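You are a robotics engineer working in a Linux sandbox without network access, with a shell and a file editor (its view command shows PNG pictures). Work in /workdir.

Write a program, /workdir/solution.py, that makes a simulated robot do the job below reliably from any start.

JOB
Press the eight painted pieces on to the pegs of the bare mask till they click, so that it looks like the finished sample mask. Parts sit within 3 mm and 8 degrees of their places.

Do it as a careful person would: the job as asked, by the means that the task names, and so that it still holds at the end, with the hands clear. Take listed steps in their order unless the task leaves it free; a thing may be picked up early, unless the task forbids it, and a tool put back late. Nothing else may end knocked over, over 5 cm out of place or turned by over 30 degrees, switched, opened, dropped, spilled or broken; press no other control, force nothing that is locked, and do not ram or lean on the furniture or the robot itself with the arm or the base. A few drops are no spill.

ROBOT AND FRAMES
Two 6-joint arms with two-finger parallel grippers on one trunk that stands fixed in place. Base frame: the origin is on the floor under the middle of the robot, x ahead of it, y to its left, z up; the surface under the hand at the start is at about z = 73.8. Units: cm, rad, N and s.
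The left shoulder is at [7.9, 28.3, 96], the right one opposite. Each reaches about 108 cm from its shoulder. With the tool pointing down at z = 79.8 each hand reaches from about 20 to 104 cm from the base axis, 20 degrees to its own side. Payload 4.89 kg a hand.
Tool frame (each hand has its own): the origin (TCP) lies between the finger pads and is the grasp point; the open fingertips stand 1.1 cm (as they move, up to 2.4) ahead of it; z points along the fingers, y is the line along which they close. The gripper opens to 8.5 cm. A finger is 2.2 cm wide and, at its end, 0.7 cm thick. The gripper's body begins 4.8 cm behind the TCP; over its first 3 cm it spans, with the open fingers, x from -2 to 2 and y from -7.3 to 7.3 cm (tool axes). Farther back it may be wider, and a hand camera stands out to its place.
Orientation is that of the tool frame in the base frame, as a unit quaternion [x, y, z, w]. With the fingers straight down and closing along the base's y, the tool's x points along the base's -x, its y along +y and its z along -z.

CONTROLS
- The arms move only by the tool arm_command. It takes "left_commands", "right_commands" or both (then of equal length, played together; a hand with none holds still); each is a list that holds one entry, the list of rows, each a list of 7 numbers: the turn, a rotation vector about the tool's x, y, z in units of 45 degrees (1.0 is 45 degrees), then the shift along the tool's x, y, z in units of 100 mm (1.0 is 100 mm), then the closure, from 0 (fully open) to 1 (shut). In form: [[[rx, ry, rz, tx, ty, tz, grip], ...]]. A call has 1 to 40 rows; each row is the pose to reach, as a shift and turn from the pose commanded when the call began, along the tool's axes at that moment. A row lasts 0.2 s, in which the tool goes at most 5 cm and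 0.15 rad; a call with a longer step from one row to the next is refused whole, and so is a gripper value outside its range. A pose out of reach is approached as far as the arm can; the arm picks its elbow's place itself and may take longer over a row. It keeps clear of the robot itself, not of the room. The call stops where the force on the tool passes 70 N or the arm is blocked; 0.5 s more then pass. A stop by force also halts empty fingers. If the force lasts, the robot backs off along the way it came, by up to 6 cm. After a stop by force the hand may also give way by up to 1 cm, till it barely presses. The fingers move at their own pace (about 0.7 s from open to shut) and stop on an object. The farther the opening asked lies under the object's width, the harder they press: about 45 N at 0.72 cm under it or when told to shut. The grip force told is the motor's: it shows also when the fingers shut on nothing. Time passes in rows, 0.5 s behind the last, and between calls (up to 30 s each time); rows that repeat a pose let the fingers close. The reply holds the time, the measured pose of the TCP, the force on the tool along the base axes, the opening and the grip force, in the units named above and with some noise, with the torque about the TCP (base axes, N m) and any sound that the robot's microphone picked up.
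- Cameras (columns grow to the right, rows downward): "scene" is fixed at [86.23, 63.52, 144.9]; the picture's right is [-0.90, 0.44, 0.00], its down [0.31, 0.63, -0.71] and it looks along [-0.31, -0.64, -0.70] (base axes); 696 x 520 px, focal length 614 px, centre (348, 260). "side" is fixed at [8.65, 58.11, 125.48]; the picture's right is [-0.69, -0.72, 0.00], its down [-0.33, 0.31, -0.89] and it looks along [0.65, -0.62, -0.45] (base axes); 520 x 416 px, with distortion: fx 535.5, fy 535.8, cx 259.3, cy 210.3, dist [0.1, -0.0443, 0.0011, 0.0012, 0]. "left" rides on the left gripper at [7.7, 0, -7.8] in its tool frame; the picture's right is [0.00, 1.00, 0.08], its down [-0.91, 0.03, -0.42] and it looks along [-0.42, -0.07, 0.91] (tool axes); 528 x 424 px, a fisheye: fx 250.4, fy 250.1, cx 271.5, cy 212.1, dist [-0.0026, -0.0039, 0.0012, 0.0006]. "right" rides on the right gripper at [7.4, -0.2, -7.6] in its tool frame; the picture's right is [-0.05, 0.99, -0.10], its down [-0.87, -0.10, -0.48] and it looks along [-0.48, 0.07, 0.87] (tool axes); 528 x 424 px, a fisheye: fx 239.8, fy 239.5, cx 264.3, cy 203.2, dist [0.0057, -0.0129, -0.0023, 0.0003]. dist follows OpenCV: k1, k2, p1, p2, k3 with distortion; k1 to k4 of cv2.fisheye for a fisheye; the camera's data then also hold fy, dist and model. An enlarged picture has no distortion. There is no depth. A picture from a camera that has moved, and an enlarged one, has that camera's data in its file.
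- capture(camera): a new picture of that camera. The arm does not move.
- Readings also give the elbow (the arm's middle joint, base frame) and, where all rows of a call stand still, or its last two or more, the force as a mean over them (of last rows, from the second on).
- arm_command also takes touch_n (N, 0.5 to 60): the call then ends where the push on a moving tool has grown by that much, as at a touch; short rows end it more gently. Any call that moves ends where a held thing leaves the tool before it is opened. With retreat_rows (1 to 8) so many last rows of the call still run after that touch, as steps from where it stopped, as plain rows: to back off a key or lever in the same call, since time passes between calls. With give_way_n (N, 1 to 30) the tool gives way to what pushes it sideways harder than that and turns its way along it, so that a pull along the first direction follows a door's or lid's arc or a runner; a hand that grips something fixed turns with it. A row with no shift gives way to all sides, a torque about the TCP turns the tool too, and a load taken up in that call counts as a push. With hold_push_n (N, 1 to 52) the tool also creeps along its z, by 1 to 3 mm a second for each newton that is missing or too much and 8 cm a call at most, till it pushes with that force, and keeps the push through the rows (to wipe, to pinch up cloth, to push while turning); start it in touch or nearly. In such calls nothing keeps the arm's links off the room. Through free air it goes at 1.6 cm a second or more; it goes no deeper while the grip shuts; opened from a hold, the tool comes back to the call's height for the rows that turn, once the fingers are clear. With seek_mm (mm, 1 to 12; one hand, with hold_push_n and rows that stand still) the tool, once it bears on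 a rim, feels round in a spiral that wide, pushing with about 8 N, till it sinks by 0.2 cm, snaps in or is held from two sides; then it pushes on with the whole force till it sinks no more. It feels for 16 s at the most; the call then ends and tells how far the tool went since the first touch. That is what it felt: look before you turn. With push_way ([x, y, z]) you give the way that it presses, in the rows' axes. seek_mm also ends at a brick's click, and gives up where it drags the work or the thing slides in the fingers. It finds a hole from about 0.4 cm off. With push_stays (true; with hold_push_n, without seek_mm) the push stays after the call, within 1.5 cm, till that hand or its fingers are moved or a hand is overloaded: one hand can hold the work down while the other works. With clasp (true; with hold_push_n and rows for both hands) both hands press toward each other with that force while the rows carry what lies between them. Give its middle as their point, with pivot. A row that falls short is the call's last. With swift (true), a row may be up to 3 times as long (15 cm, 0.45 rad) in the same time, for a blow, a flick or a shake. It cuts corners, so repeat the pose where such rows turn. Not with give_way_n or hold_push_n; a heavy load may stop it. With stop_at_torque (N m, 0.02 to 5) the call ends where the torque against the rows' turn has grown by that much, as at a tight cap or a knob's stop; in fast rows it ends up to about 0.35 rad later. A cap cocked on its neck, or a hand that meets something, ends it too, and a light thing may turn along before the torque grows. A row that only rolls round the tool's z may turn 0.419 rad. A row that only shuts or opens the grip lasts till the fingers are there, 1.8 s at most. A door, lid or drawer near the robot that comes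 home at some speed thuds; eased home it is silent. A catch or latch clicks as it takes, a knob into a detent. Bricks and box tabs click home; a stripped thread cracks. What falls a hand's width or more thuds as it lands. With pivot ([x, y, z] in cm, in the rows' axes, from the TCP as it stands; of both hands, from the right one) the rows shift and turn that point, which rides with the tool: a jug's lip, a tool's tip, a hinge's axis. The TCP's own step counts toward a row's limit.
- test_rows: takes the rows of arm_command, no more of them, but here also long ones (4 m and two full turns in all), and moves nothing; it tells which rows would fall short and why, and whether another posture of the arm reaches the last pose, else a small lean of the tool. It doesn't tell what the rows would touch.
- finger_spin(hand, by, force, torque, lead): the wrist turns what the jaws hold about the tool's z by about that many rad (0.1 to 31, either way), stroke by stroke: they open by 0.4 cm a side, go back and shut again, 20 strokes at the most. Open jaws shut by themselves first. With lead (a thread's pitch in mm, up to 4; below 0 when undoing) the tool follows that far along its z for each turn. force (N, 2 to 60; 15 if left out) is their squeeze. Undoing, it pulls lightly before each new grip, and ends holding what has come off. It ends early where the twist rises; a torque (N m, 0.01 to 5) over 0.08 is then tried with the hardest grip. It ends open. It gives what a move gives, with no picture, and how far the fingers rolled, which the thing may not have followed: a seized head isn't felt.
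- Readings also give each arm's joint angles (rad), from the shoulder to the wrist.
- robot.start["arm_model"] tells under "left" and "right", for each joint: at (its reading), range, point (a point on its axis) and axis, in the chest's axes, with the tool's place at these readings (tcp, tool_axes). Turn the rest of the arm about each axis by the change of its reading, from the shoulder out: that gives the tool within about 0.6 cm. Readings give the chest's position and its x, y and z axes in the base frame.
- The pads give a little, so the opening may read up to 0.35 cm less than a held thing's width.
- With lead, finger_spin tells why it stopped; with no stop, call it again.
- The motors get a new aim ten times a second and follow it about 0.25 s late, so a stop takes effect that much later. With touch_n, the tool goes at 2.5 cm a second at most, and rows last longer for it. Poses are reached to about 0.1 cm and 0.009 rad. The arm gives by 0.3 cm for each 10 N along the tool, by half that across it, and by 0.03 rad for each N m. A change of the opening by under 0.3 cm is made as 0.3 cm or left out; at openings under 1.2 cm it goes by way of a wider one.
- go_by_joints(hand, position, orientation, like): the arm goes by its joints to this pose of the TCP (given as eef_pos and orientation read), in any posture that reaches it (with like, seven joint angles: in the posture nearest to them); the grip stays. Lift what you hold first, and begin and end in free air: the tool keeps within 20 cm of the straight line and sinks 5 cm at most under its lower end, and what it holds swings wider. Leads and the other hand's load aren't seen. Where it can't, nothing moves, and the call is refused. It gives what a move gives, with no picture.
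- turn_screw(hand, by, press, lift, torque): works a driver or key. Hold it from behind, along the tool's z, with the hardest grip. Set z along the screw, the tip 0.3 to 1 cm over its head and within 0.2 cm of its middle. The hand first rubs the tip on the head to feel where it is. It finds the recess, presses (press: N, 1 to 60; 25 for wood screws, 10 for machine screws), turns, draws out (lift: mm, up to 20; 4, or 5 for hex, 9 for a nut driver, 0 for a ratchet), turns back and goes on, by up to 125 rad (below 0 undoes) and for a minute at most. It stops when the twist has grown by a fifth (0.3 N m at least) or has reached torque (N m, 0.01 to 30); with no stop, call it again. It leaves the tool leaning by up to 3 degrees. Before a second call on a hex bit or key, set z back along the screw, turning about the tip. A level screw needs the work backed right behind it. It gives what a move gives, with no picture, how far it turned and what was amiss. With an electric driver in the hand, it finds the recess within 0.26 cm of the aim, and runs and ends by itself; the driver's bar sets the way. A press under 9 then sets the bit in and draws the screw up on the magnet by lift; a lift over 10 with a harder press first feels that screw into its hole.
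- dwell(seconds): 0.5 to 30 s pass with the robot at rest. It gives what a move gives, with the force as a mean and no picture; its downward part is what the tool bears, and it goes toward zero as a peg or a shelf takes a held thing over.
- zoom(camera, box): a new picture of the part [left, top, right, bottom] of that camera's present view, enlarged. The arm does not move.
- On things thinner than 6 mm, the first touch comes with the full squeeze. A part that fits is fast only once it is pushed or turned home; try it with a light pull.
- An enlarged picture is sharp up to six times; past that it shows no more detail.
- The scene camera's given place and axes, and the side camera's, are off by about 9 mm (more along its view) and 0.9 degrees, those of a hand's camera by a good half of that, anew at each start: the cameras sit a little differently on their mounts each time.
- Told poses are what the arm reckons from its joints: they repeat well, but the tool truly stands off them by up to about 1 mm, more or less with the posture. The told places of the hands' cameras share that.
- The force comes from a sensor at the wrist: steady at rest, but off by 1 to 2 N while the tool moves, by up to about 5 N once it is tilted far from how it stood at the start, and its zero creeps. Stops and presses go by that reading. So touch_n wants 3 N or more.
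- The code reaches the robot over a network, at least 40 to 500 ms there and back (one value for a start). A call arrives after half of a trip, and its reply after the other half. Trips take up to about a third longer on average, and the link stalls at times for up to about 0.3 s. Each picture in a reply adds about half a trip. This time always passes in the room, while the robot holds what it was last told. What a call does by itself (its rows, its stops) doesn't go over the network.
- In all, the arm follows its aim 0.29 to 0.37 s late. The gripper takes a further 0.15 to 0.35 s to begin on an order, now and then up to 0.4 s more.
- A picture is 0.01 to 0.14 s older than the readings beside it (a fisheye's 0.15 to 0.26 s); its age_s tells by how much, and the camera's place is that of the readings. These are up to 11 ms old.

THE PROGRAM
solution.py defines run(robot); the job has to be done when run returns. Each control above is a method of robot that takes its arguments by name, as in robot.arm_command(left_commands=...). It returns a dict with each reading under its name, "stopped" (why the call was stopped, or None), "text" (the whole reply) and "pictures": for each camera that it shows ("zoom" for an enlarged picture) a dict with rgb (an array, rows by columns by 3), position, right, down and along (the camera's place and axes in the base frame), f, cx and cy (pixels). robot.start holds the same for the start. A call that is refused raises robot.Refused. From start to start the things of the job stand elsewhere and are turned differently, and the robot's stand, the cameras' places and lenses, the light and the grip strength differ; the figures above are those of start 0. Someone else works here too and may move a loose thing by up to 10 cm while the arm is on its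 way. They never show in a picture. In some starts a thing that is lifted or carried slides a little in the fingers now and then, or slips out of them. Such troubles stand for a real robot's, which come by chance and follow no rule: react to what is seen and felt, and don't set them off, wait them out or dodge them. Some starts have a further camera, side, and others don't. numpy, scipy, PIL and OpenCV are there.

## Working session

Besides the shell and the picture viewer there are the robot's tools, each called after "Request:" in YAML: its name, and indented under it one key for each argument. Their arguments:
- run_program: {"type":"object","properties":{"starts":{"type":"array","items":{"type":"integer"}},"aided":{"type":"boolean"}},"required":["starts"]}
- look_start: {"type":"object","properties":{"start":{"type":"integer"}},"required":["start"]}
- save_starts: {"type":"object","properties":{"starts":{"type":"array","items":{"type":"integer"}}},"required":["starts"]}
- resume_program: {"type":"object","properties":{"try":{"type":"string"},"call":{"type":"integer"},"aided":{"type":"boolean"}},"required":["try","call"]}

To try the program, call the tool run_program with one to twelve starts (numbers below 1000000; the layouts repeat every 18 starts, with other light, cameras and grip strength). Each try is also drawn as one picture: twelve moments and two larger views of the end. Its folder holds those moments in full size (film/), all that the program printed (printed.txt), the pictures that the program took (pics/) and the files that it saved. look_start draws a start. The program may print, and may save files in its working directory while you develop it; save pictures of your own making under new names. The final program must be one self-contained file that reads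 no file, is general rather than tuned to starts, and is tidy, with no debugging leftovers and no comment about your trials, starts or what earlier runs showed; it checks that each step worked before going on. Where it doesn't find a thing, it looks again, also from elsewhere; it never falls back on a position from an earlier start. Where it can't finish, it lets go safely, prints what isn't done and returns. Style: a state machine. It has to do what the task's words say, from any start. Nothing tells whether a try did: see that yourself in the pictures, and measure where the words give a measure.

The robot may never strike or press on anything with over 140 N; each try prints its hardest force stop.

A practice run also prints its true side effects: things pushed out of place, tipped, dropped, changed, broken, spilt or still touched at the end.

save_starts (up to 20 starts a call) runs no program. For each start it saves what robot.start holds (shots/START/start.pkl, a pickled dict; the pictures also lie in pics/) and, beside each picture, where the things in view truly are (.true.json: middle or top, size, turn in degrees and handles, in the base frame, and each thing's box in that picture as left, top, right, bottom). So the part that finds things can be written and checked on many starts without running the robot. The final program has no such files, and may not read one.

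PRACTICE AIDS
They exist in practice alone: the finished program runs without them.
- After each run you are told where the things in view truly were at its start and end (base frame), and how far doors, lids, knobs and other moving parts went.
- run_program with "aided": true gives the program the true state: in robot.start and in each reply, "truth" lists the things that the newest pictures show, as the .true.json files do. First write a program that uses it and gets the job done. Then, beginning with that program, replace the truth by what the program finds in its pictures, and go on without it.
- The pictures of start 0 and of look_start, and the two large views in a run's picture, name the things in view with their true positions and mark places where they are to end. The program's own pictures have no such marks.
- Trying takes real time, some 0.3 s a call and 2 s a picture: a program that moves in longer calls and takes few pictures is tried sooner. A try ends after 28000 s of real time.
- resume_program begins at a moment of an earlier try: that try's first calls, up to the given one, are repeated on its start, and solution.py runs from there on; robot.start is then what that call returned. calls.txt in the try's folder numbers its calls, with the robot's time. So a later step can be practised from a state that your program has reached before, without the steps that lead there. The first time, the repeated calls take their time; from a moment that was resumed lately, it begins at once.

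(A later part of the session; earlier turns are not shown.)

```bash
cd /workdir && cat src/60_world.py
```

```text
@dataclass(eq=False)
class Piece:
    shape: Shape
    pose: np.ndarray
    quality: float
    fallen: bool = False  # it doesn't lie flat and face up on the table


@dataclass(eq=False)
class Seat:
    shape: Shape
    place: np.ndarray  # in the mask's drawing
    filled: bool = False
    clicked: bool = False
    seen: bool = False
    presses: int = 0

    @property
    def fault(self):
        checks = ((self.filled, "not fitted"), (self.clicked, "no click heard"),
                  (self.seen, "not seen in its place"))
        return next((fault for passed, fault in checks if not passed), None)


class World:
    """What is known of the table, the mask and the loose pieces."""

    def __init__(self):
        self.table, self.scale, self.calibrated = TABLE_GUESS, 1.0, False
        self.chart = self.mask = None
        self.seats = [Seat(shape, flat(x, y, yaw=yaw)) for shape, x, y, yaw in SEATS]
        self.pieces = []
        self.clutter = np.zeros(GROUND.shape[:2], bool)  # things that are known to be no pieces

    def free_seats(self, shape=None):
        return [seat for seat in self.seats if not seat.filled and shape in (None, seat.shape)]

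    def missing_shapes(self):
        return list(Counter(seat.shape for seat in self.free_seats())
                    - Counter(piece.shape for piece in self.pieces))

    def note(self, sightings, least_quality):
        """Take the best sightings of missing pieces as true."""
        for piece in sorted(sightings, key=lambda piece: -piece.quality):
            known = [other.pose for other in self.pieces] + [
                self.home(seat) for seat in self.seats if seat.filled]
            if (piece.quality > least_quality and piece.shape in self.missing_shapes()
                    and all(apart(piece.pose, pose) > 1.5 for pose in known)):
                self._add(piece)

    def _add(self, piece):
        for seat in self.free_seats(piece.shape):
            if self.sits_on(seat, piece.pose):
                seat.filled = True
                return
        self.pieces.append(piece)
        self.chart.erase(footprint(piece.shape, piece.pose, self.scale), 1.8)
        if not self.missing_shapes():
            self.clutter = self.chart.things & ~self.chart.wide

    def sits_on(self, seat, pose):
        """Whether a piece with this pose has the seat's pegs in its holes, the right way round."""
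        errors = inverse(self.home(seat) @ alike(seat.shape)) @ pose
        return any(norm(error[:2, 3]) < 0.28 and error[2, 3] < 0.9 and tilt_of(error) < 0.2
                   and abs(yaw_of(error)) < 0.135 for error in errors)

    def pegs(self):
        """The bare pegs, in the mask's drawing."""
        return np.array([apply(seat.place, at_height(hole))[:2] for seat in self.free_seats()
                         for hole in seat.shape.holes]).reshape(-1, 2)

    def home(self, seat):
        """The pose of a piece that is pressed home on this seat."""
        offset = (seat.place[:3, 3] + seat.shape.thickness * UP) * self.scale
        return self.mask @ flat(*offset, yaw_of(seat.place))

    def lying(self, shape, spot, yaw=0.0):
        return flat(*spot, self.table + shape.thickness * self.scale, yaw)

    def room(self, without=None, kit_only=False):
        heights = np.zeros(GROUND.shape[:2])
        if self.chart and not kit_only:
            heights += self.chart.heights
        parts = [(piece.shape, piece.pose) for piece in self.pieces if piece is not without]
        if self.mask is not None:
            parts += [(MASK, self.mask)] + [(s.shape, self.home(s)) for s in self.seats if s.filled]
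            pegs = at_height(self.pegs()[:, None] + circle(8, 0.18)) * self.scale
            heights[tuple(cells(apply(self.mask, pegs)).T)] = (
                MASK.thickness + PEG_PROFILE[-1, 1]) * self.scale
        for shape, pose in parts:
            top = apply(pose, shape.corners * self.scale)[:, 2].max() - self.table
            heights = np.maximum(heights, footprint(shape, pose, self.scale) * top)
        return Room(heights, self.table)


# ---------------------------------------------------------------- planning

TILTS = (0, 0.12, -0.12, 0.24, -0.24, 0.36, -0.36, 0.5, -0.5, 0.65, -0.65, 0.8, -0.8)
TIP_FLOOR = 0.25  # the fingertips stay this far above the back of the piece
PICK_PLAY, RELEASE_PLAY = 1.6, 0.7  # how much wider than the piece the fingers open
BODY_BOXES = [PALM_BOX, ((5.5, -2.3, -12), (10.7, 2.3, -6.8)), ((-5.3, -4, -20), (5.3, 4, -9))]
RELEASES = np.array(  # how the tool may lean when it lays a piece down
    [rigid(turn=(0, tilt, 0)) for tilt in TILTS + (1.0, 1.2, 1.35, 1.5)]
    + [rigid(turn=(tilt, 0, 0)) for tilt in (0.45, -0.45, 0.9, -0.9)]) @ POINT_DOWN
DETOUR_COST = 1.2  # of laying a piece down on the way, to take it anew


@dataclass
class Grip:
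    pose: np.ndarray  # of the tool, in the piece's frame
    width: float

    @property
    def opening(self):
        return min(self.width + PICK_PLAY, FULL_GAP)


@dataclass
class Plan:
    cost: float
    arm: Arm
    piece: Piece
    grip: Grip
    direct: bool


def cheapest(choices):
    return min(choices, key=lambda choice: choice[0])


def pinch(tilt, gap):
    """A tool pose that leans about its closing line, with its lowest corner at height zero."""
    return (flat(0, 0, 1.1 * abs(np.sin(tilt)) + np.cos(tilt)) @ rigid(turn=(0, tilt, 0))
            @ flat(0, 0, fingertip(gap) - 1) @ POINT_DOWN)


def grips_across(frame, points, depth=np.inf):
    """Grips that close along the frame's y on a solid with these points, at most so deep."""
    local = apply(inverse(frame), points)
    between = local[np.abs(local[:, 0]) < 1.2]
    (_, near, bottom), (_, far, top) = between.min(0), between.max(0)
    floor = max(bottom + TIP_FLOOR, top - depth)
    return [Grip(frame @ flat(0, (near + far) / 2, floor) @ pinch(tilt, far - near), far - near)
            for tilt in TILTS if far - near + 1 < FULL_GAP]


def firm_grips(shape, scale):
    return [grip for x, y, yaw in FIRM_HOLDS[shape] for turn in np.arange(0, shape.period or 1, np.pi)
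            for grip in grips_across(flat(x * scale, y * scale, yaw=yaw + turn), shape.corners * scale)]


def loose_grips(piece, scale):
    """Grips from all sides that will do to move a piece, however it lies."""
    skin = apply(piece.pose, np.vstack([piece.shape.skin, piece.shape.corners]) * scale)
    depths = (1.8, 1.0) if np.ptp(skin[:, 2]) > 1.6 else (1.8,)
    return [Grip(inverse(piece.pose) @ grip.pose, grip.width)
            for turn in alike(EYE) for depth in depths
            for grip in grips_across(flat(*skin.mean(0), yaw_of(piece.pose)) @ turn, skin, depth)]


def righting(grip):
    """For each of the releases, a cost for how far from face up it leaves the piece."""
    tilt = np.arccos(np.clip((RELEASES @ inverse(grip.pose))[:, 2, 2], -1, 1))
    return np.interp(tilt, (0, 1.0, 1.3), (0, 0.8, 3.2)) + 0.3 * np.arccos(-RELEASES[:, 2, 2])


def alike(shape):
    """The turns that leave a piece looking the same."""
    return np.array([flat(0, 0, yaw=yaw) for yaw in np.arange(0, 6.2, shape.period or np.pi / 12)])


def carried(poses, points):
    return points @ poses[:, :3, :3].transpose(0, 2, 1) + poses[:, None, :3, 3]


def box_points(box, step):
    axes = [np.linspace(low, high, int((high - low) / step) + 2) for low, high in zip(*box)]
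    return np.stack(np.meshgrid(*axes), -1).reshape(-1, 3)


def crowding(arm, room, poses, gap):
    """A cost for how near the fingers, the hand and the arm come to other things and the table."""
    boxes, cost = finger_boxes(gap), 0
    for box in boxes[0::4] + boxes[1::4]:
        clear = room.clearance(carried(poses, box_points(box, 0.6))).min(1)
        cost += 5 * np.clip(0.1 - clear, 0, 1) + 0.03 * np.clip(2 - clear, 0, 2)
    for box in boxes[2::4] + boxes[3::4] + BODY_BOXES:
        points = carried(poses, box_points(box, 3.0))
        cost += (0.6 * np.clip(1.5 - room.clearance(points).min(1), 0, 4)
                 + 3 * np.maximum(room.table + 0.7 - points[..., 2].min(1), 0))
    links = arm.joints(poses)[0] - 5 * UP
    return cost + (0.4 * np.clip(7 - room.clearance(links), 0, 6)
                   + np.maximum(room.table + 2 - links[..., 2], 0)).sum(1)


def effort(arm, room, poses, gap, upright=1.0, watched=True):
    """A cost for working at each of the tool poses; infinite where they are out of reach.
    `upright` weighs the tool's lean; `watched` asks for a good view from the hand's camera."""
    cost, able = np.full(len(poses), np.inf), arm.reaches(poses)
    poses = poses[able]
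    _, spare, roll = arm.joints(poses)
    lean = np.arccos(np.clip(-poses[:, 2, 2], -1, 1))
    slant = np.arccos(poses[:, 2, :3] @ unit(arm.camera))
    cost[able] = (crowding(arm, room, poses, gap) + upright * lean * (0.6 + lean)
                  + watched * 3 * np.maximum(slant - 0.95, 0) + 0.05 * np.maximum(4 - spare, 0)
                  + 0.02 * roll ** 2 + 0.02 * np.maximum(-arm.side * poses[:, 1, 3] - 10, 0))
    return cost


def best_pose(arm, room, options, grip_pose, gap, watched=True):
    """Of several poses of a piece, the one at which this grip costs least, after that cost."""
    costs = effort(arm, room, options @ grip_pose, gap, watched=watched)
    return costs.min(), options[costs.argmin()]


def best_seat(world, arm, room, shape, grip):
    """The cost, the seat and the turn on it that suit a grip best."""
    choices = []
    for seat in world.free_seats(shape):
        home = world.home(seat)
        cost, pose = best_pose(arm, room, home @ alike(shape), grip.pose, grip.width + RELEASE_PLAY)
        choices.append((cost, seat, inverse(home) @ pose))
    return cheapest(choices)


def seatings(world, arms, room, shape):
    """For each arm and firm grip: the cost of setting the piece on, the arm and the grip."""
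    return [(best_seat(world, arm, room, shape, grip)[0], arm, grip)
            for arm in arms for grip in firm_grips(shape, world.scale)]


def plan_piece(world, arms, piece):
    """The cheapest way to take a piece, for its seat or else for a better lie on the table."""
    room, shape = world.room(without=piece), piece.shape
    firm, plans = seatings(world, arms, room, shape), []
    detour = cheapest(firm)[0] + DETOUR_COST
    if not piece.fallen:
        for seating, arm, grip in firm:
            cost, pose = best_pose(arm, room, piece.pose @ alike(shape), grip.pose, grip.opening)
            turned = Grip(inverse(piece.pose) @ pose @ grip.pose, grip.width)
            plans.append(Plan(cost + min(seating, detour), arm, piece, turned, seating < detour))
    if all(plan.cost > detour for plan in plans):
        loose = loose_grips(piece, world.scale)
        narrowest = min(grip.width for grip in loose)
        for arm, grip in product(arms, loose):
            cost = (best_pose(arm, room, piece.pose[None], grip.pose, grip.opening, not piece.fallen)[0]
                    + righting(grip).min() + 0.25 * (1 + grip.width - narrowest))
            plans.append(Plan(cost + detour, arm, piece, grip, False))
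    return min(plans, key=lambda plan: plan.cost)


def plan_press(world, arms, at_hand, seat):
    """An arm and a tool pose, as upright as can be, with the shut fingertips on a seated piece."""
    room, home, choices = world.room(), world.home(seat), []
    for tilt in TILTS:
        edge = flat(-0.9 * np.sign(tilt), 0, fingertip(0)) @ POINT_DOWN
        poses = home @ alike(EYE) @ rigid(turn=(0, tilt, 0)) @ edge
        for arm in arms:
            rolling = np.abs(arm.joints(poses)[2] - arm.joints(arm.pose)[2])
            costs = (effort(arm, room, raised(poses, 0.4), 0) + 5 * abs(tilt) + 0.1 * rolling
                     + 0.5 * (arm is not at_hand))
            choices.append((costs.min(), arm, poses[costs.argmin()]))
    return cheapest(choices)[1:]


def plan_release(world, arms, holder, shape, grip):
    """A tool pose that leaves the held piece on the bare table, face up if the grip allows it,
    at a place from which it is easily taken to its seat."""
    room, choices = world.room(), []
    _, taker, next_grip = cheapest(seatings(world, arms, room, shape))
    spots = MIDDLE + grid(span(24, 3), span(42, 3)).reshape(-1, 2)
    clear = room.clearance(at_height(spots, world.table))
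    site = (0.02 * norm(spots - holder.pose[:2, 3]) + 0.5 * np.maximum(shape.radius + 4 - clear, 0)
            + 0.1 * np.maximum(norm(spots - taker.base[:2]) - 84, 0))
    for index in np.argsort(righting(grip))[:4]:
        lean = np.arccos(-RELEASES[index, 2, 2])
        lie = rigid(turn=turn_of(RELEASES[index] @ inverse(grip.pose)))
        height = world.table - apply(lie, shape.corners * world.scale)[:, 2].min()
        reach, drops = (84, (0,)) if lean < 0.85 else (62, (0, 1, 2, 3, 4))
        costs = site + 0.1 * np.maximum(norm(spots - holder.base[:2]) - reach, 0)
        best, yaws = np.argsort(costs)[:25], span(3, 0.5)
        poses = np.array([flat(*spot, height, yaw) @ lie for spot in spots[best] for yaw in yaws])
        lying = np.array([world.lying(shape, pose[:2, 3], yaw_of(pose)) for pose in poses])
        retaking = [effort(taker, room, lying @ turn @ next_grip.pose, next_grip.opening)
                    for turn in alike(shape)[::1 if shape.period else 6]]
        costs = np.repeat(costs[best], len(yaws)) + np.min(retaking, axis=0, initial=2)
        for drop in drops:
            tools = raised(poses, drop) @ grip.pose
            total = costs + effort(holder, room, tools, grip.opening, upright=0, watched=False)
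            choices.append((total.min() + righting(grip)[index] + 0.15 * drop, tools[total.argmin()]))
    return cheapest(choices)[1]


def route(arm, room, goal, ceiling, load=None):
    """A way up, across and down to the goal, as low as the things on the table allow.
    `load` holds the corners of a carried piece, in the tool frame."""
    start, ways = arm.pose, []
    lowest = max(start[2, 3], goal[2, 3])
    for height in np.r_[lowest, np.arange(lowest + 3, ceiling, 3)]:
        over = [arm.within_reach(raised(pose, height - pose[2, 3])) for pose in (start, goal)]
        across = arm.between(*over, step=2.0)
        cost = crowding(arm, room, raised(across, -0.7), max(arm.gap, arm.opening)).max()
        if load is not None:
            cost += np.clip(1 - room.clearance(carried(across, load) - 0.7 * UP).min(), 0, 2)
        ways.append((cost + 0.01 * height, [start, *over, goal]))
        if cost < 0.03:
            break
    corners, poses = cheapest(ways)[1], []
    for here, there in zip(corners, corners[1:]):
        if not np.allclose(here, there, atol=1e-3):
            poses += poses[-1:] + list(arm.between(here, there))
    return poses or [goal]
```

```bash
cd /workdir && cat src/10_base.py src/20_shapes.py
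```

```text
"""Press the eight painted pieces on to the pegs of the bare mask.

Lengths are in cm, angles in rad, forces in N; poses are 4x4 matrices.
"""
import re
from collections import Counter
from dataclasses import dataclass
from enum import Enum, auto
from itertools import product

import cv2
import numpy as np
from scipy import ndimage
from scipy.optimize import least_squares
from scipy.spatial import cKDTree
from scipy.spatial.transform import Rotation

TABLE_GUESS = 73.8
UP = np.array([0.0, 0.0, 1.0])


# ---------------------------------------------------------------- geometry

def rigid(shift=(0, 0, 0), turn=(0, 0, 0)):
    pose = np.eye(4)
    pose[:3, :3] = cv2.Rodrigues(np.array(turn, float))[0]
    pose[:3, 3] = shift
    return pose


def flat(x, y, z=0.0, yaw=0.0):
    return rigid((x, y, z), (0, 0, yaw))


def inverse(pose):
    return np.linalg.inv(pose)


def apply(pose, points):
    return np.asarray(points, float) @ pose[:3, :3].T + pose[:3, 3]


def turn_of(pose):
    return Rotation.from_matrix(pose[:3, :3]).as_rotvec()


def yaw_of(pose):
    return np.arctan2(pose[1, 0], pose[0, 0])


def tilt_of(pose):
    return np.arccos(np.clip(pose[2, 2], -1, 1))


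def raised(pose, height):
    return flat(0, 0, height) @ pose


def norm(vectors):
    return np.linalg.norm(vectors, axis=-1)


def unit(vectors):
    return vectors / (norm(vectors)[..., None] + 1e-12)


def apart(pose, other):
    """Horizontal distance between two poses."""
    return norm(pose[:2, 3] - other[:2, 3])


def at_height(points, z=0.0):
    points = np.asarray(points, float)
    return np.concatenate([points, np.full(points.shape[:-1] + (1,), z)], -1)


def polar(radius, angle):
    return np.stack([radius * np.cos(angle), radius * np.sin(angle)], -1)


def circle(count, radius=1.0):
    return polar(radius, np.arange(count) * 2 * np.pi / count)


def grid(xs, ys):
    return np.stack(np.meshgrid(xs, ys, indexing="ij"), -1)


def span(reach, step):
    count = int(np.ceil(reach / step - 1e-9))
    return np.arange(-count, count + 1) * step


def walk(line, step, closed=False):
    """Evenly spaced points of a polyline and its right-hand normals there."""
    line = np.asarray(line, float)
    if closed:
        line = np.vstack([line, line[:1]])
    run_length = np.r_[0, np.cumsum(norm(np.diff(line, axis=0)))]
    stops = np.linspace(0, run_length[-1], max(2, round(run_length[-1] / step) + 1))
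    knots = np.stack([np.interp(stops, run_length, line[:, k]) for k in (0, 1)], -1)
    middles = (stops[1:] + stops[:-1]) / 2
    points = np.stack([np.interp(middles, run_length, line[:, k]) for k in (0, 1)], -1)
    return points, unit(np.diff(knots, axis=0))[:, ::-1] * (1, -1)


# ------------------------------------------------------------ the mask kit
# Drawings of the painted faces at nominal size; the kit's true size is measured.

HOLE_RADIUS = 0.33
PEG_PROFILE = np.array([(0.29, 0.07), (0.29, 0.96), (0.2, 1.1)])  # (radius, height)
BRIGHTNESS, WARMTH = 0, 1  # picture channels in which edges are sought


@dataclass
class Edges:
    """Points on edges; the normals point to where the channel is higher."""
    points: np.ndarray
    normals: np.ndarray
    channels: np.ndarray

    @staticmethod
    def planar(points, normals, channel):
        return Edges(at_height(points), at_height(normals), np.full(len(points), channel))

    def __add__(self, other):
        return Edges(np.vstack([self.points, other.points]),
                     np.vstack([self.normals, other.normals]),
                     np.r_[self.channels, other.channels])

    def __getitem__(self, keep):
        return Edges(self.points[keep], self.normals[keep], self.channels[keep])


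class Shape:
    """A flat part. Its origin lies on the painted face, with z out of that face."""

    def __init__(self, name, outline, thickness, holes, strokes, light, period, pen=0.14):
        self.name, self.thickness, self.light, self.period = name, thickness, light, period
        self.outline = np.asarray(outline, float)
        self.holes = np.array(holes, float).reshape(-1, 2)
        self.radius = norm(self.outline).max()
        self.rim, self.rim_normals = walk(self.outline, self.radius / 10, closed=True)
        self.corners = np.vstack([at_height(self.rim), at_height(self.rim, -thickness)])
        self.marks = self._marks(strokes, pen)
        paint = np.vstack([walk(stroke, 0.05)[0] for stroke in strokes])
        spots = grid(*[span(self.radius, np.sqrt(self.radius) / 7)] * 2).reshape(-1, 2)
        spots = spots @ flat(0, 0, yaw=0.4)[:2, :2]
        self.body = spots[self.depth(spots) > 0.1]
        self.plain = self.body[(cKDTree(paint).query(self.body)[0] > pen)
                               & (self._off_holes(self.body) > 0.08)]
        self.paint = paint[(self.depth(paint) > 0.08) & (self._off_holes(paint) > 0.08)][::4]
        self.bores = (self.holes[:, None] + circle(8, 0.2)).reshape(-1, 2)
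        wall, outward = walk(self.outline, self.radius / 12, closed=True)
        sheets = [(at_height(self.body), UP), (at_height(self.body, -thickness), -UP)] + [
            (at_height(wall, -z), at_height(outward)) for z in np.linspace(0.1, thickness - 0.1, 6)]
        self.skin = np.vstack([points for points, _ in sheets])
        self.skin_normals = np.vstack([np.broadcast_to(way, p.shape) for p, way in sheets])

    def flip(self, scale):
        """The half turn about the mirror line, which swaps the face and the back."""
        lengthwise = self.depth(self.rim * (1, -1)).min() > -0.05
        return rigid(-self.thickness * scale * UP, (np.pi, 0, 0) if lengthwise else (0, np.pi, 0))

    def depth(self, points):
        """How far the points lie inside the outline (below zero: outside)."""
        contour = self.outline.astype(np.float32)
        return np.array([cv2.pointPolygonTest(contour, (float(x), float(y)), True)
                         for x, y in points])

    def yaws(self, step):
        return np.arange(0, self.period, step) if self.period else np.zeros(1)

    def _off_holes(self, points):
        return norm(points[:, None] - self.holes).min(1, initial=np.inf) - HOLE_RADIUS

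    def _marks(self, strokes, pen):
        """The edges of the painted strokes and of the holes."""
        sign = -1 if self.light else 1
        points, normals = [], []
        for stroke in strokes:
            middle, across = walk(stroke, 0.16)
            for side in (across, -across):
                edge = middle + side * pen / 2
                keep = (self.depth(edge) > 0.1) & (self._off_holes(edge) > 0.1)
                points.append(edge[keep])
                normals.append(sign * side[keep])
            if len(stroke) == 2:
                dense = walk(stroke, 0.005)[0]
                ends = dense[self.depth(dense) > 0][[0, -1]]
                keep = np.repeat(np.flatnonzero((self.depth(ends) > 0.1) | self.light), 2)
                points.append(ends[keep])
                normals.append(sign * unit(ends - ends[::-1])[keep])
        for hole in self.holes:
            points.append(hole + circle(16, HOLE_RADIUS))
            normals.append(circle(16))
        return Edges.planar(np.vstack(points), np.vstack(normals), BRIGHTNESS)


def stripes(count, reach, low, high):
    return [np.array([(x, low), (x, high)]) for x in np.linspace(-reach, reach, count)]


def rounded(corners):
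    return ndimage.gaussian_filter1d(walk(corners, 0.05, closed=True)[0], 3, axis=0, mode="wrap")


def brow_outline():
    x = np.linspace(-4.2, 4.2, 29)
    middle, side = np.c_[x, 0.5 - x ** 2 / 18], 0.8 * unit(np.c_[-x / 9, -np.ones(29)])
    cap = middle[-1] + polar(0.8, np.arctan2(*side[-1, ::-1]) + np.linspace(0, np.pi, 12)[1:-1])
    return np.vstack([middle + side, cap, (middle - side)[::-1], cap[::-1] * (-1, 1)])


def mask_outline():
    y = -12.83 * np.cos(np.linspace(0, np.pi, 400))
    face = 7.425 * (1 - (np.abs(y) / 12.9) ** 2.215) ** 0.834
    lobe = (8.4, 0.5) + circle(200) * (2.09, 3.65)
    lobe = np.roll(lobe, 100, axis=0)
    lobe = lobe[lobe[:, 0] > np.interp(lobe[:, 1], y, face)]
    side = np.c_[face, y]
    half = np.vstack([side[y < lobe[0, 1]], lobe, side[y > lobe[-1, 1]]])
    return np.vstack([half, half[::-1] * (-1, 1)])


def mask_strokes():
    way = np.linspace(0.1, 1, 150)
    spiral = polar(0.18 + 1.32 * way, np.radians(105) + (way - 1) * 4 * np.pi)
    chevron = np.array([(-1.2, 0.755), (0, 0), (1.2, 0.755)])
    return [spiral + (-4.175, -2.515), spiral + (4.18, -2.515),
            chevron + (0, -10.59), chevron + (0, -11.49)]


RING = polar(1.0, np.linspace(0, 2 * np.pi, 73))
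MASK = Shape("mask", mask_outline(), 1.7, [], mask_strokes(), False, 2 * np.pi, pen=0.16)
EYE = Shape("eye", circle(48, 1.6), 1.2, [(0, 0)], [RING * 0.635, RING * 1.275], False, 0)
EAR = Shape("ear", circle(48) * (2.7, 1.1), 1.2, [(-1.3, 0), (1.3, 0)],
            stripes(4, 1.955, -0.885, 0.885), False, np.pi)
MOUTH = Shape("mouth", circle(48) * (2.8, 1.3), 1.2, [(-1.5, 0), (1.5, 0)],
              stripes(9, 2.235, -1.05, 1.05), True, np.pi)
NOSE = Shape("nose", rounded([(-3.3, -1.6), (3.3, -0.8), (3.3, 0.8), (-3.3, 1.6)]), 1.8,
             [(-1.8, 0), (1.8, 0)], stripes(4, 2.38, -1.25, 1.25), False, 2 * np.pi)
BROW = Shape("brow", brow_outline(), 1.2, [(-3, 0), (3, 0)],
             stripes(9, 4.02, -1.03, 1.06), True, 2 * np.pi)
CREST = Shape("crest", rounded([(-2.2, -0.9), (2.2, -0.9), (2.2, 0.1), (0, 2.1), (-2.2, 0.1)]),
              1.2, [(-0.9, 0), (0.9, 0)], stripes(9, 1.77, -0.61, 1.69), True, 2 * np.pi)

# Where the pieces belong on the mask (shape, x, y, yaw), in an order that leaves the fingers room.
SEATS = ((EYE, -3.9, 2.0, 0), (EYE, 3.9, 2.0, 0), (BROW, 0, 5.7, 0), (CREST, 0, 9.3, 0),
         (MOUTH, 0, -7.5, 0), (NOSE, 0, -1.2, np.pi / 2),
         (EAR, -8.8, 0.5, np.pi / 2), (EAR, 8.8, 0.5, np.pi / 2))

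# Where the fingers get a firm hold: x, y and the yaw of the pads.
FIRM_HOLDS = {EYE: [(0, 0, 0)], EAR: [(0, 0, 0)], MOUTH: [(0, 0, 0)], BROW: [(0, 0.5, 0)],
              NOSE: [(0, 0, 0), (0, 0, np.pi / 2)], CREST: [(0, -0.3, np.pi / 2), (0, 0.6, 0)]}


def peg_edges(pegs, camera):
    """The silhouettes of pegs for a camera whose place is given in the mask's drawing."""
    normals = np.tile(circle(12), (len(pegs), 1))
    feet = np.repeat(pegs, 12, axis=0)
    lean = ((feet - camera[:2]) * normals).sum(1) / camera[2]
    radius, height = PEG_PROFILE[np.argmax(PEG_PROFILE @ [np.ones(len(lean)), lean], axis=0)].T
    return Edges(np.c_[feet + normals * radius[:, None], height], at_height(-normals),
                 np.full(len(feet), WARMTH))


def rim_edges(camera):
    """The mask's rim; where the camera faces its side, the bevel hides a little of the paint."""
    points, normals = walk(MASK.outline, 0.4, closed=True)
    facing = ((camera[:2] - points) * normals).sum(1) / camera[2]
    bevel = np.interp(facing, (0.15, 0.5), (0, 0.08))
    return Edges.planar(points - normals * bevel[:, None], normals, WARMTH)
```

```bash
cd /workdir && cat src/30_vision.py
```

```text
# ------------------------------------------------------------------ vision

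def fingertip(gap):
    """How far the fingertips stand ahead of the TCP at this opening."""
    return np.interp(gap, (0, 1.7, 3.0, 4.25, 5.9, 7.2, 8.5),
                     (2.42, 2.42, 2.35, 2.22, 1.92, 1.58, 1.1))


def finger_boxes(gap):
    """Boxes (low corner, high corner) round the fingers and their links, in the tool frame."""
    tip, pad = fingertip(gap), gap / 2
    side = [((-1.1, pad, tip - 0.8), (1.1, pad + 0.8, tip)),
            ((-1.1, pad, tip - 3.8), (1.1, pad + 1.3, tip - 0.8)),
            ((-1.9, pad, tip - 5.5), (1.9, pad + 3.6, tip - 3.6)),
            ((-2.0, 0.7, -9.5), (2.0, 7.3, tip - 5.5))]
    return side + [((a[0], -b[1], a[2]), (b[0], -a[1], b[2])) for a, b in side]


PALM_BOX = ((-2.0, -4.0, -12.0), (2.0, 4.0, -4.6))


def sample(image, pixels):
    """Bilinear lookup for a two-dimensional array of (column, row) pairs."""
    return cv2.remap(image, pixels.astype(np.float32), None, cv2.INTER_LINEAR,
                     borderMode=cv2.BORDER_REPLICATE)


class View:
    """A picture from a hand camera, with the state of that hand when it was taken."""

    def __init__(self, picture, arm):
        self.arm, self.tool, self.gap = arm, arm.pose, arm.gap
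        self.rgb = np.asarray(picture["rgb"])
        self.size = np.array(self.rgb.shape[1::-1])
        self.focal = np.array([picture["f"], picture.get("fy", picture["f"])])
        self.centre = np.array([picture["cx"], picture["cy"]]) - 0.5
        self.fisheye = picture["dist"] if picture.get("model") == "fisheye" else None
        axes = np.array([picture["right"], picture["down"], picture["along"]]).T
        self.told = rigid(picture["position"], Rotation.from_matrix(axes).as_rotvec())

    @property
    def pose(self):
        return self.told @ self.arm.camera_fix

    @property
    def origin(self):
        return self.pose[:3, 3]

    def project(self, points):
        local = apply(inverse(self.pose), points)
        if self.fisheye is None:
            return self.centre + self.focal * local[..., :2] / np.maximum(local[..., 2:], 1e-3)
        angle = np.arctan2(norm(local[..., :2]), local[..., 2])
        bent = angle * np.polyval(np.r_[self.fisheye[::-1], 1], np.minimum(angle, 1.4) ** 2)
        return self.centre + self.focal * unit(local[..., :2]) * bent[..., None]

    def shows(self, points, margin=0.08):
        """Which points are in the picture and not hidden by the hand."""
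        pixels = self.project(points)
        seen = ((pixels > 3) & (pixels < self.size - 4)).all(-1)
        if self.fisheye is not None:
            seen &= norm(pixels - self.centre) < 0.47 * self.size[0]
        camera = apply(inverse(self.tool), self.origin)
        pace = 1 / (apply(inverse(self.tool), points[seen]) - camera + 1e-9).T
        hidden = np.zeros(pace.shape[1], bool)
        for low, high in finger_boxes(self.gap) + [PALM_BOX]:
            a = (np.array(low) - margin - camera)[:, None] * pace
            b = (np.array(high) + margin - camera)[:, None] * pace
            enter, leave = np.minimum(a, b).max(0), np.maximum(a, b).min(0)
            hidden |= (enter < leave) & (enter < 1) & (leave > 0)
        seen[seen] = ~hidden
        return seen

    def behind(self, points, corners):
        """Which points are covered by a solid with these corners."""
        hull = cv2.convexHull(self.project(corners).astype(np.float32))
        return np.array([cv2.pointPolygonTest(hull, tuple(pixel), True) > -2
                         for pixel in self.project(points).tolist()], bool)

    def resolution(self, point):
        """Pixels per cm near a point."""
        return self.focal[0] / norm(point - self.origin)

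    def smoothed(self, sigma):
        return cv2.GaussianBlur(self.rgb.astype(np.float32), (0, 0), max(sigma, 0.4))

    def channels(self, sigma):
        red, green, blue = cv2.split(self.smoothed(sigma))
        total = red + green + blue + 15
        return total, (2 * red - green - blue) / total


def contrast(image, seen, centres, groups):
    """For each centre, the share of the colour variance that the probe groups explain."""
    weighted = np.dstack([image * seen[..., None], (image ** 2).sum(-1) * seen, seen])
    table = weighted.reshape(-1, 5).astype(np.float32)
    stride = np.array([image.shape[1], 1])
    scores = []
    for offsets in zip(*groups):
        sums = np.array([table.take((probes @ stride)[:, None] + centres @ stride, 0,
                                    mode="clip").sum(0) for probes in offsets], float)
        total = sums.sum(0)
        common = (total[:, :3] ** 2).sum(1) / (total[:, 4] + 1e-6)
        between = ((sums[..., :3] ** 2).sum(-1) / (sums[..., 4] + 1e-6)).sum(0) - common
        count = sum(len(probes) for probes in offsets)
        scores.append(between / (total[:, 3] - common + 0.003 * count)
                      * np.minimum(1, total[:, 4] / (0.6 * count)))
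    return np.array(scores)


def match(view, shape, scale, guess, reach, yaws, step, painted):
    """Search the plane of `guess` for a shape, by its outline or also by its paint.

    Gives (score, pose) of the best place for each of the yaws.
    """
    camera = apply(inverse(guess), view.origin) / scale
    wall = camera[:2] * shape.thickness / (abs(camera[2]) + shape.thickness)
    wall *= min(1, 3 / (norm(wall) + 1e-9))
    axis = span(reach + shape.radius + norm(wall) + 0.6 + 2 * step, step)
    points = apply(guess, at_height(grid(axis, axis)) * scale)
    smooth = view.smoothed(0.6 * step * view.resolution(guess[:3, 3]))
    image = np.log(sample(smooth, view.project(points)) + 12)
    image -= (0.3 if painted else 0.6) * image.mean(-1, keepdims=True)
    rim = shape.rim + wall * (shape.rim_normals @ wall > 0)[:, None]
    around = np.vstack([rim + shape.rim_normals * (0.1 + k * step) for k in (1, 2)])
    parts = (shape.plain, shape.paint, shape.bores, around[::2]) if painted else (
        shape.body[::2], around)
    turns = [flat(0, 0, yaw=yaw)[:2, :2].T / step for yaw in yaws]
    groups = [[np.rint(part @ turn).astype(int) for turn in turns] for part in parts]
    shifts = grid(*[span(reach, step)] * 2).reshape(-1, 2)
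    scores = contrast(image - image.mean((0, 1)), view.shows(points),
                      np.rint(shifts / step).astype(int) + len(axis) // 2, groups)
    return [(row.max(), guess @ flat(*shifts[row.argmax()] * scale, yaw=yaw))
            for row, yaw in zip(scores, yaws)]


def peaks(matches, count):
    """The best matches that beat their neighbours in yaw."""
    scores = np.array([score for score, _ in matches])
    tops = np.flatnonzero((scores >= np.roll(scores, 1)) & (scores >= np.roll(scores, -1)))
    return [matches[k] for k in tops[np.argsort(-scores[tops])][:count]]


def find_edges(view, images, edges, pose, scale, reach):
    """Look along each edge's normal. Gives the pixels found, the normals there in
    cm per pixel, and whether a clear edge was there."""
    points = apply(pose, edges.points * scale)
    pixels = view.project(points)
    normals = edges.normals @ pose[:3, :3].T
    along = view.project(points + 0.01 * np.cross(pose[:3, 2], normals)) - pixels
    across = unit(along[:, ::-1] * (1, -1))
    gain = ((view.project(points + 0.01 * normals) - pixels) * across).sum(1) / 0.01
    stride = across * gain[:, None] * reach / 8
    line = pixels[:, None] + stride[:, None] * np.arange(-10, 11)[:, None]
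    bright = sample(images[BRIGHTNESS], line)
    profile = np.where(edges.channels[:, None] == WARMTH, sample(images[WARMTH], line),
                       bright / bright.mean(1, keepdims=True))
    slope = ndimage.gaussian_filter1d(profile, 1.0, axis=1, order=1, mode="nearest")
    best = (slope[:, 2:-2] * (1 - 0.3 * np.linspace(-1, 1, 17) ** 2)).argmax(1) + 2
    before, peak, after = (slope[np.arange(len(best)), best + k] for k in (-1, 0, 1))
    offset = best - 10 + np.clip((after - before) / (4 * peak - 2 * (before + after) + 1e-9), -1, 1)
    rise = peak * np.hypot(2.5, 3.5 / (norm(stride) + 1e-3))
    clear = (rise > 0.14) & (peak >= before) & (peak >= after)
    return pixels + stride * offset[:, None], across / (gain[:, None] + 1e-9), clear


# How far a fit may stray from its guess: shift x, y, z and turn about x, y, z.
LYING = (2, 2, 0.1, 0.002, 0.002, 0.5)
HELD = (2, 2, 0.3, 0.03, 0.1, 0.5)
FALLEN = (2, 2, 0.15, 0.15, 0.15, 0.5)
UNSCALED = (9, 9, 9, 0.03, 0.03, 0.5)


@dataclass
class Fit:
    pose: np.ndarray
    quality: float  # share of the visible edges that were found where they belong
    edges: Edges = None  # those edges, with their pixels and normals in the picture
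    pixels: np.ndarray = None
    normals: np.ndarray = None


def fit(view, edges, scale, guess, slack, reaches=(0.18, 0.12, 0.08)):
    """Adjust a pose till the edges lie on those of the picture."""
    pose, change = guess, np.zeros(6)
    stiffness = np.diag(1 / np.square(slack))
    resolution = view.resolution(guess[:3, 3])
    for reach in reaches:
        reach = max(reach, 2 / resolution)
        shown = edges[view.shows(apply(pose, edges.points * scale))]
        if len(shown.points) < 25:
            return Fit(guess, 0.0)
        images = view.channels(max(0.7, 0.015 * resolution))
        pixels, normals, clear = find_edges(view, images, shown, pose, scale, reach)

        def misses(x):
            points = apply(guess @ rigid(x[:3], x[3:]), shown.points * scale)
            return ((view.project(points) - pixels) * normals).sum(1)

        miss = misses(change)
        slopes = np.stack([(misses(change + 1e-4 * axis) - miss) / 1e-4 for axis in np.eye(6)], 1)
        for softness in (1, 0.5, 0.3, 0.2, 0.2):
            weight = clear / (1 + (miss / (softness * reach)) ** 2) ** 2 / 0.03 ** 2
            change = change - np.linalg.solve((slopes.T * weight) @ slopes + stiffness,
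                                              (slopes.T * weight) @ miss + stiffness @ change)
            miss = misses(change)
        pose = guess @ rigid(change[:3], change[3:])
    good = clear & (np.abs(miss) < 0.02 + 0.8 / resolution)
    return Fit(pose, good.sum() / max(len(good), 70), shown[good], pixels[good], normals[good])


def refine_piece(view, shape, scale, guess, slack, reach=0.4, swing=0.2):
    """Fit a piece whose pose is known to within `reach` and `swing`."""
    yaws = span(swing, 0.13 / shape.radius) if shape.period else np.zeros(1)
    pose = peaks(match(view, shape, scale, guess, reach, yaws, 0.06, True), 1)[0][1]
    found = fit(view, shape.marks, scale, pose, slack[:5] + (slack[5] if shape.period else 1e-4,))
    if shape is NOSE:  # its holes fit both ways round; only the outline tells which is right
        (ahead, _), (about, pose) = match(view, shape, scale, found.pose, 0, (0, np.pi), 0.06, True)
        if about > ahead:
            return fit(view, shape.marks, scale, pose, slack)
    return found


def find_piece(view, shape, scale, guess, reach):
    """Fit a piece that lies within `reach` of the guess, turned any way."""
    rough = peaks(match(view, shape, scale, guess, reach, shape.yaws(0.175), 0.2, False), 3)
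    fits = [refine_piece(view, shape, scale, pose, LYING)
            for score, pose in rough if score > max(0.2, 0.7 * rough[0][0])]
    return max(fits, key=lambda found: found.quality, default=Fit(guess, 0.0))


def mask_edges(view, pose, scale, pegs):
    camera = apply(inverse(pose), view.origin) / scale
    return rim_edges(camera) + MASK.marks + peg_edges(pegs, camera)


def find_mask(view, scale, guess, pegs, reach, slack):
    """Fit a mask that lies within `reach` of the guess, turned any way."""
    rough = peaks(match(view, MASK, scale, guess, reach, MASK.yaws(0.1), 0.5, False), 1)[0][1]
    fits = []
    for pose in (rough, rough @ flat(0, 0, yaw=np.pi)):
        rim = rim_edges(apply(inverse(pose), view.origin) / scale)
        pose = fit(view, rim, scale, pose, slack, (2.0, 1.0, 0.5)).pose
        fits.append(fit(view, mask_edges(view, pose, scale, pegs), scale, pose, slack,
                        (0.4, 0.25, 0.12, 0.1)))
    return max(fits, key=lambda found: found.quality)


def calibrate(sightings):
    """From (view, fit) pairs of the resting mask, correct the places of the hand cameras.

    Gives the mask's pose, the kit's scale, the corrections by arm and the largest misfit.
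    """
    arms = list(dict.fromkeys(view.arm for view, _ in sightings))
    first = sightings[0][1].pose
    probes = at_height(circle(6) * (8, 10))

    def misses(x):
        out = [x[5:] / np.tile([0.5, 0.5, 1.0, 0.015, 0.015, 0.015], len(arms)) * 0.03]
        truth = apply(flat(*x[:4]), probes * x[4])
        for view, found in sightings:
            fix = x[5 + 6 * arms.index(view.arm):][:6]
            seen = apply(inverse(view.pose) @ found.pose, probes) * x[4]
            out.append((apply(view.told @ rigid(fix[:3], fix[3:]), seen) - truth).ravel())
        return np.concatenate(out)

    solved = least_squares(misses, np.r_[first[:3, 3], yaw_of(first), 1, np.zeros(6 * len(arms))])
    x = solved.x
    fixes = {arm: rigid(*x[5 + 6 * k:][:6].reshape(2, 3)) for k, arm in enumerate(arms)}
    return flat(*x[:4]), x[4], fixes, np.abs(solved.fun[6 * len(arms):]).max()
```

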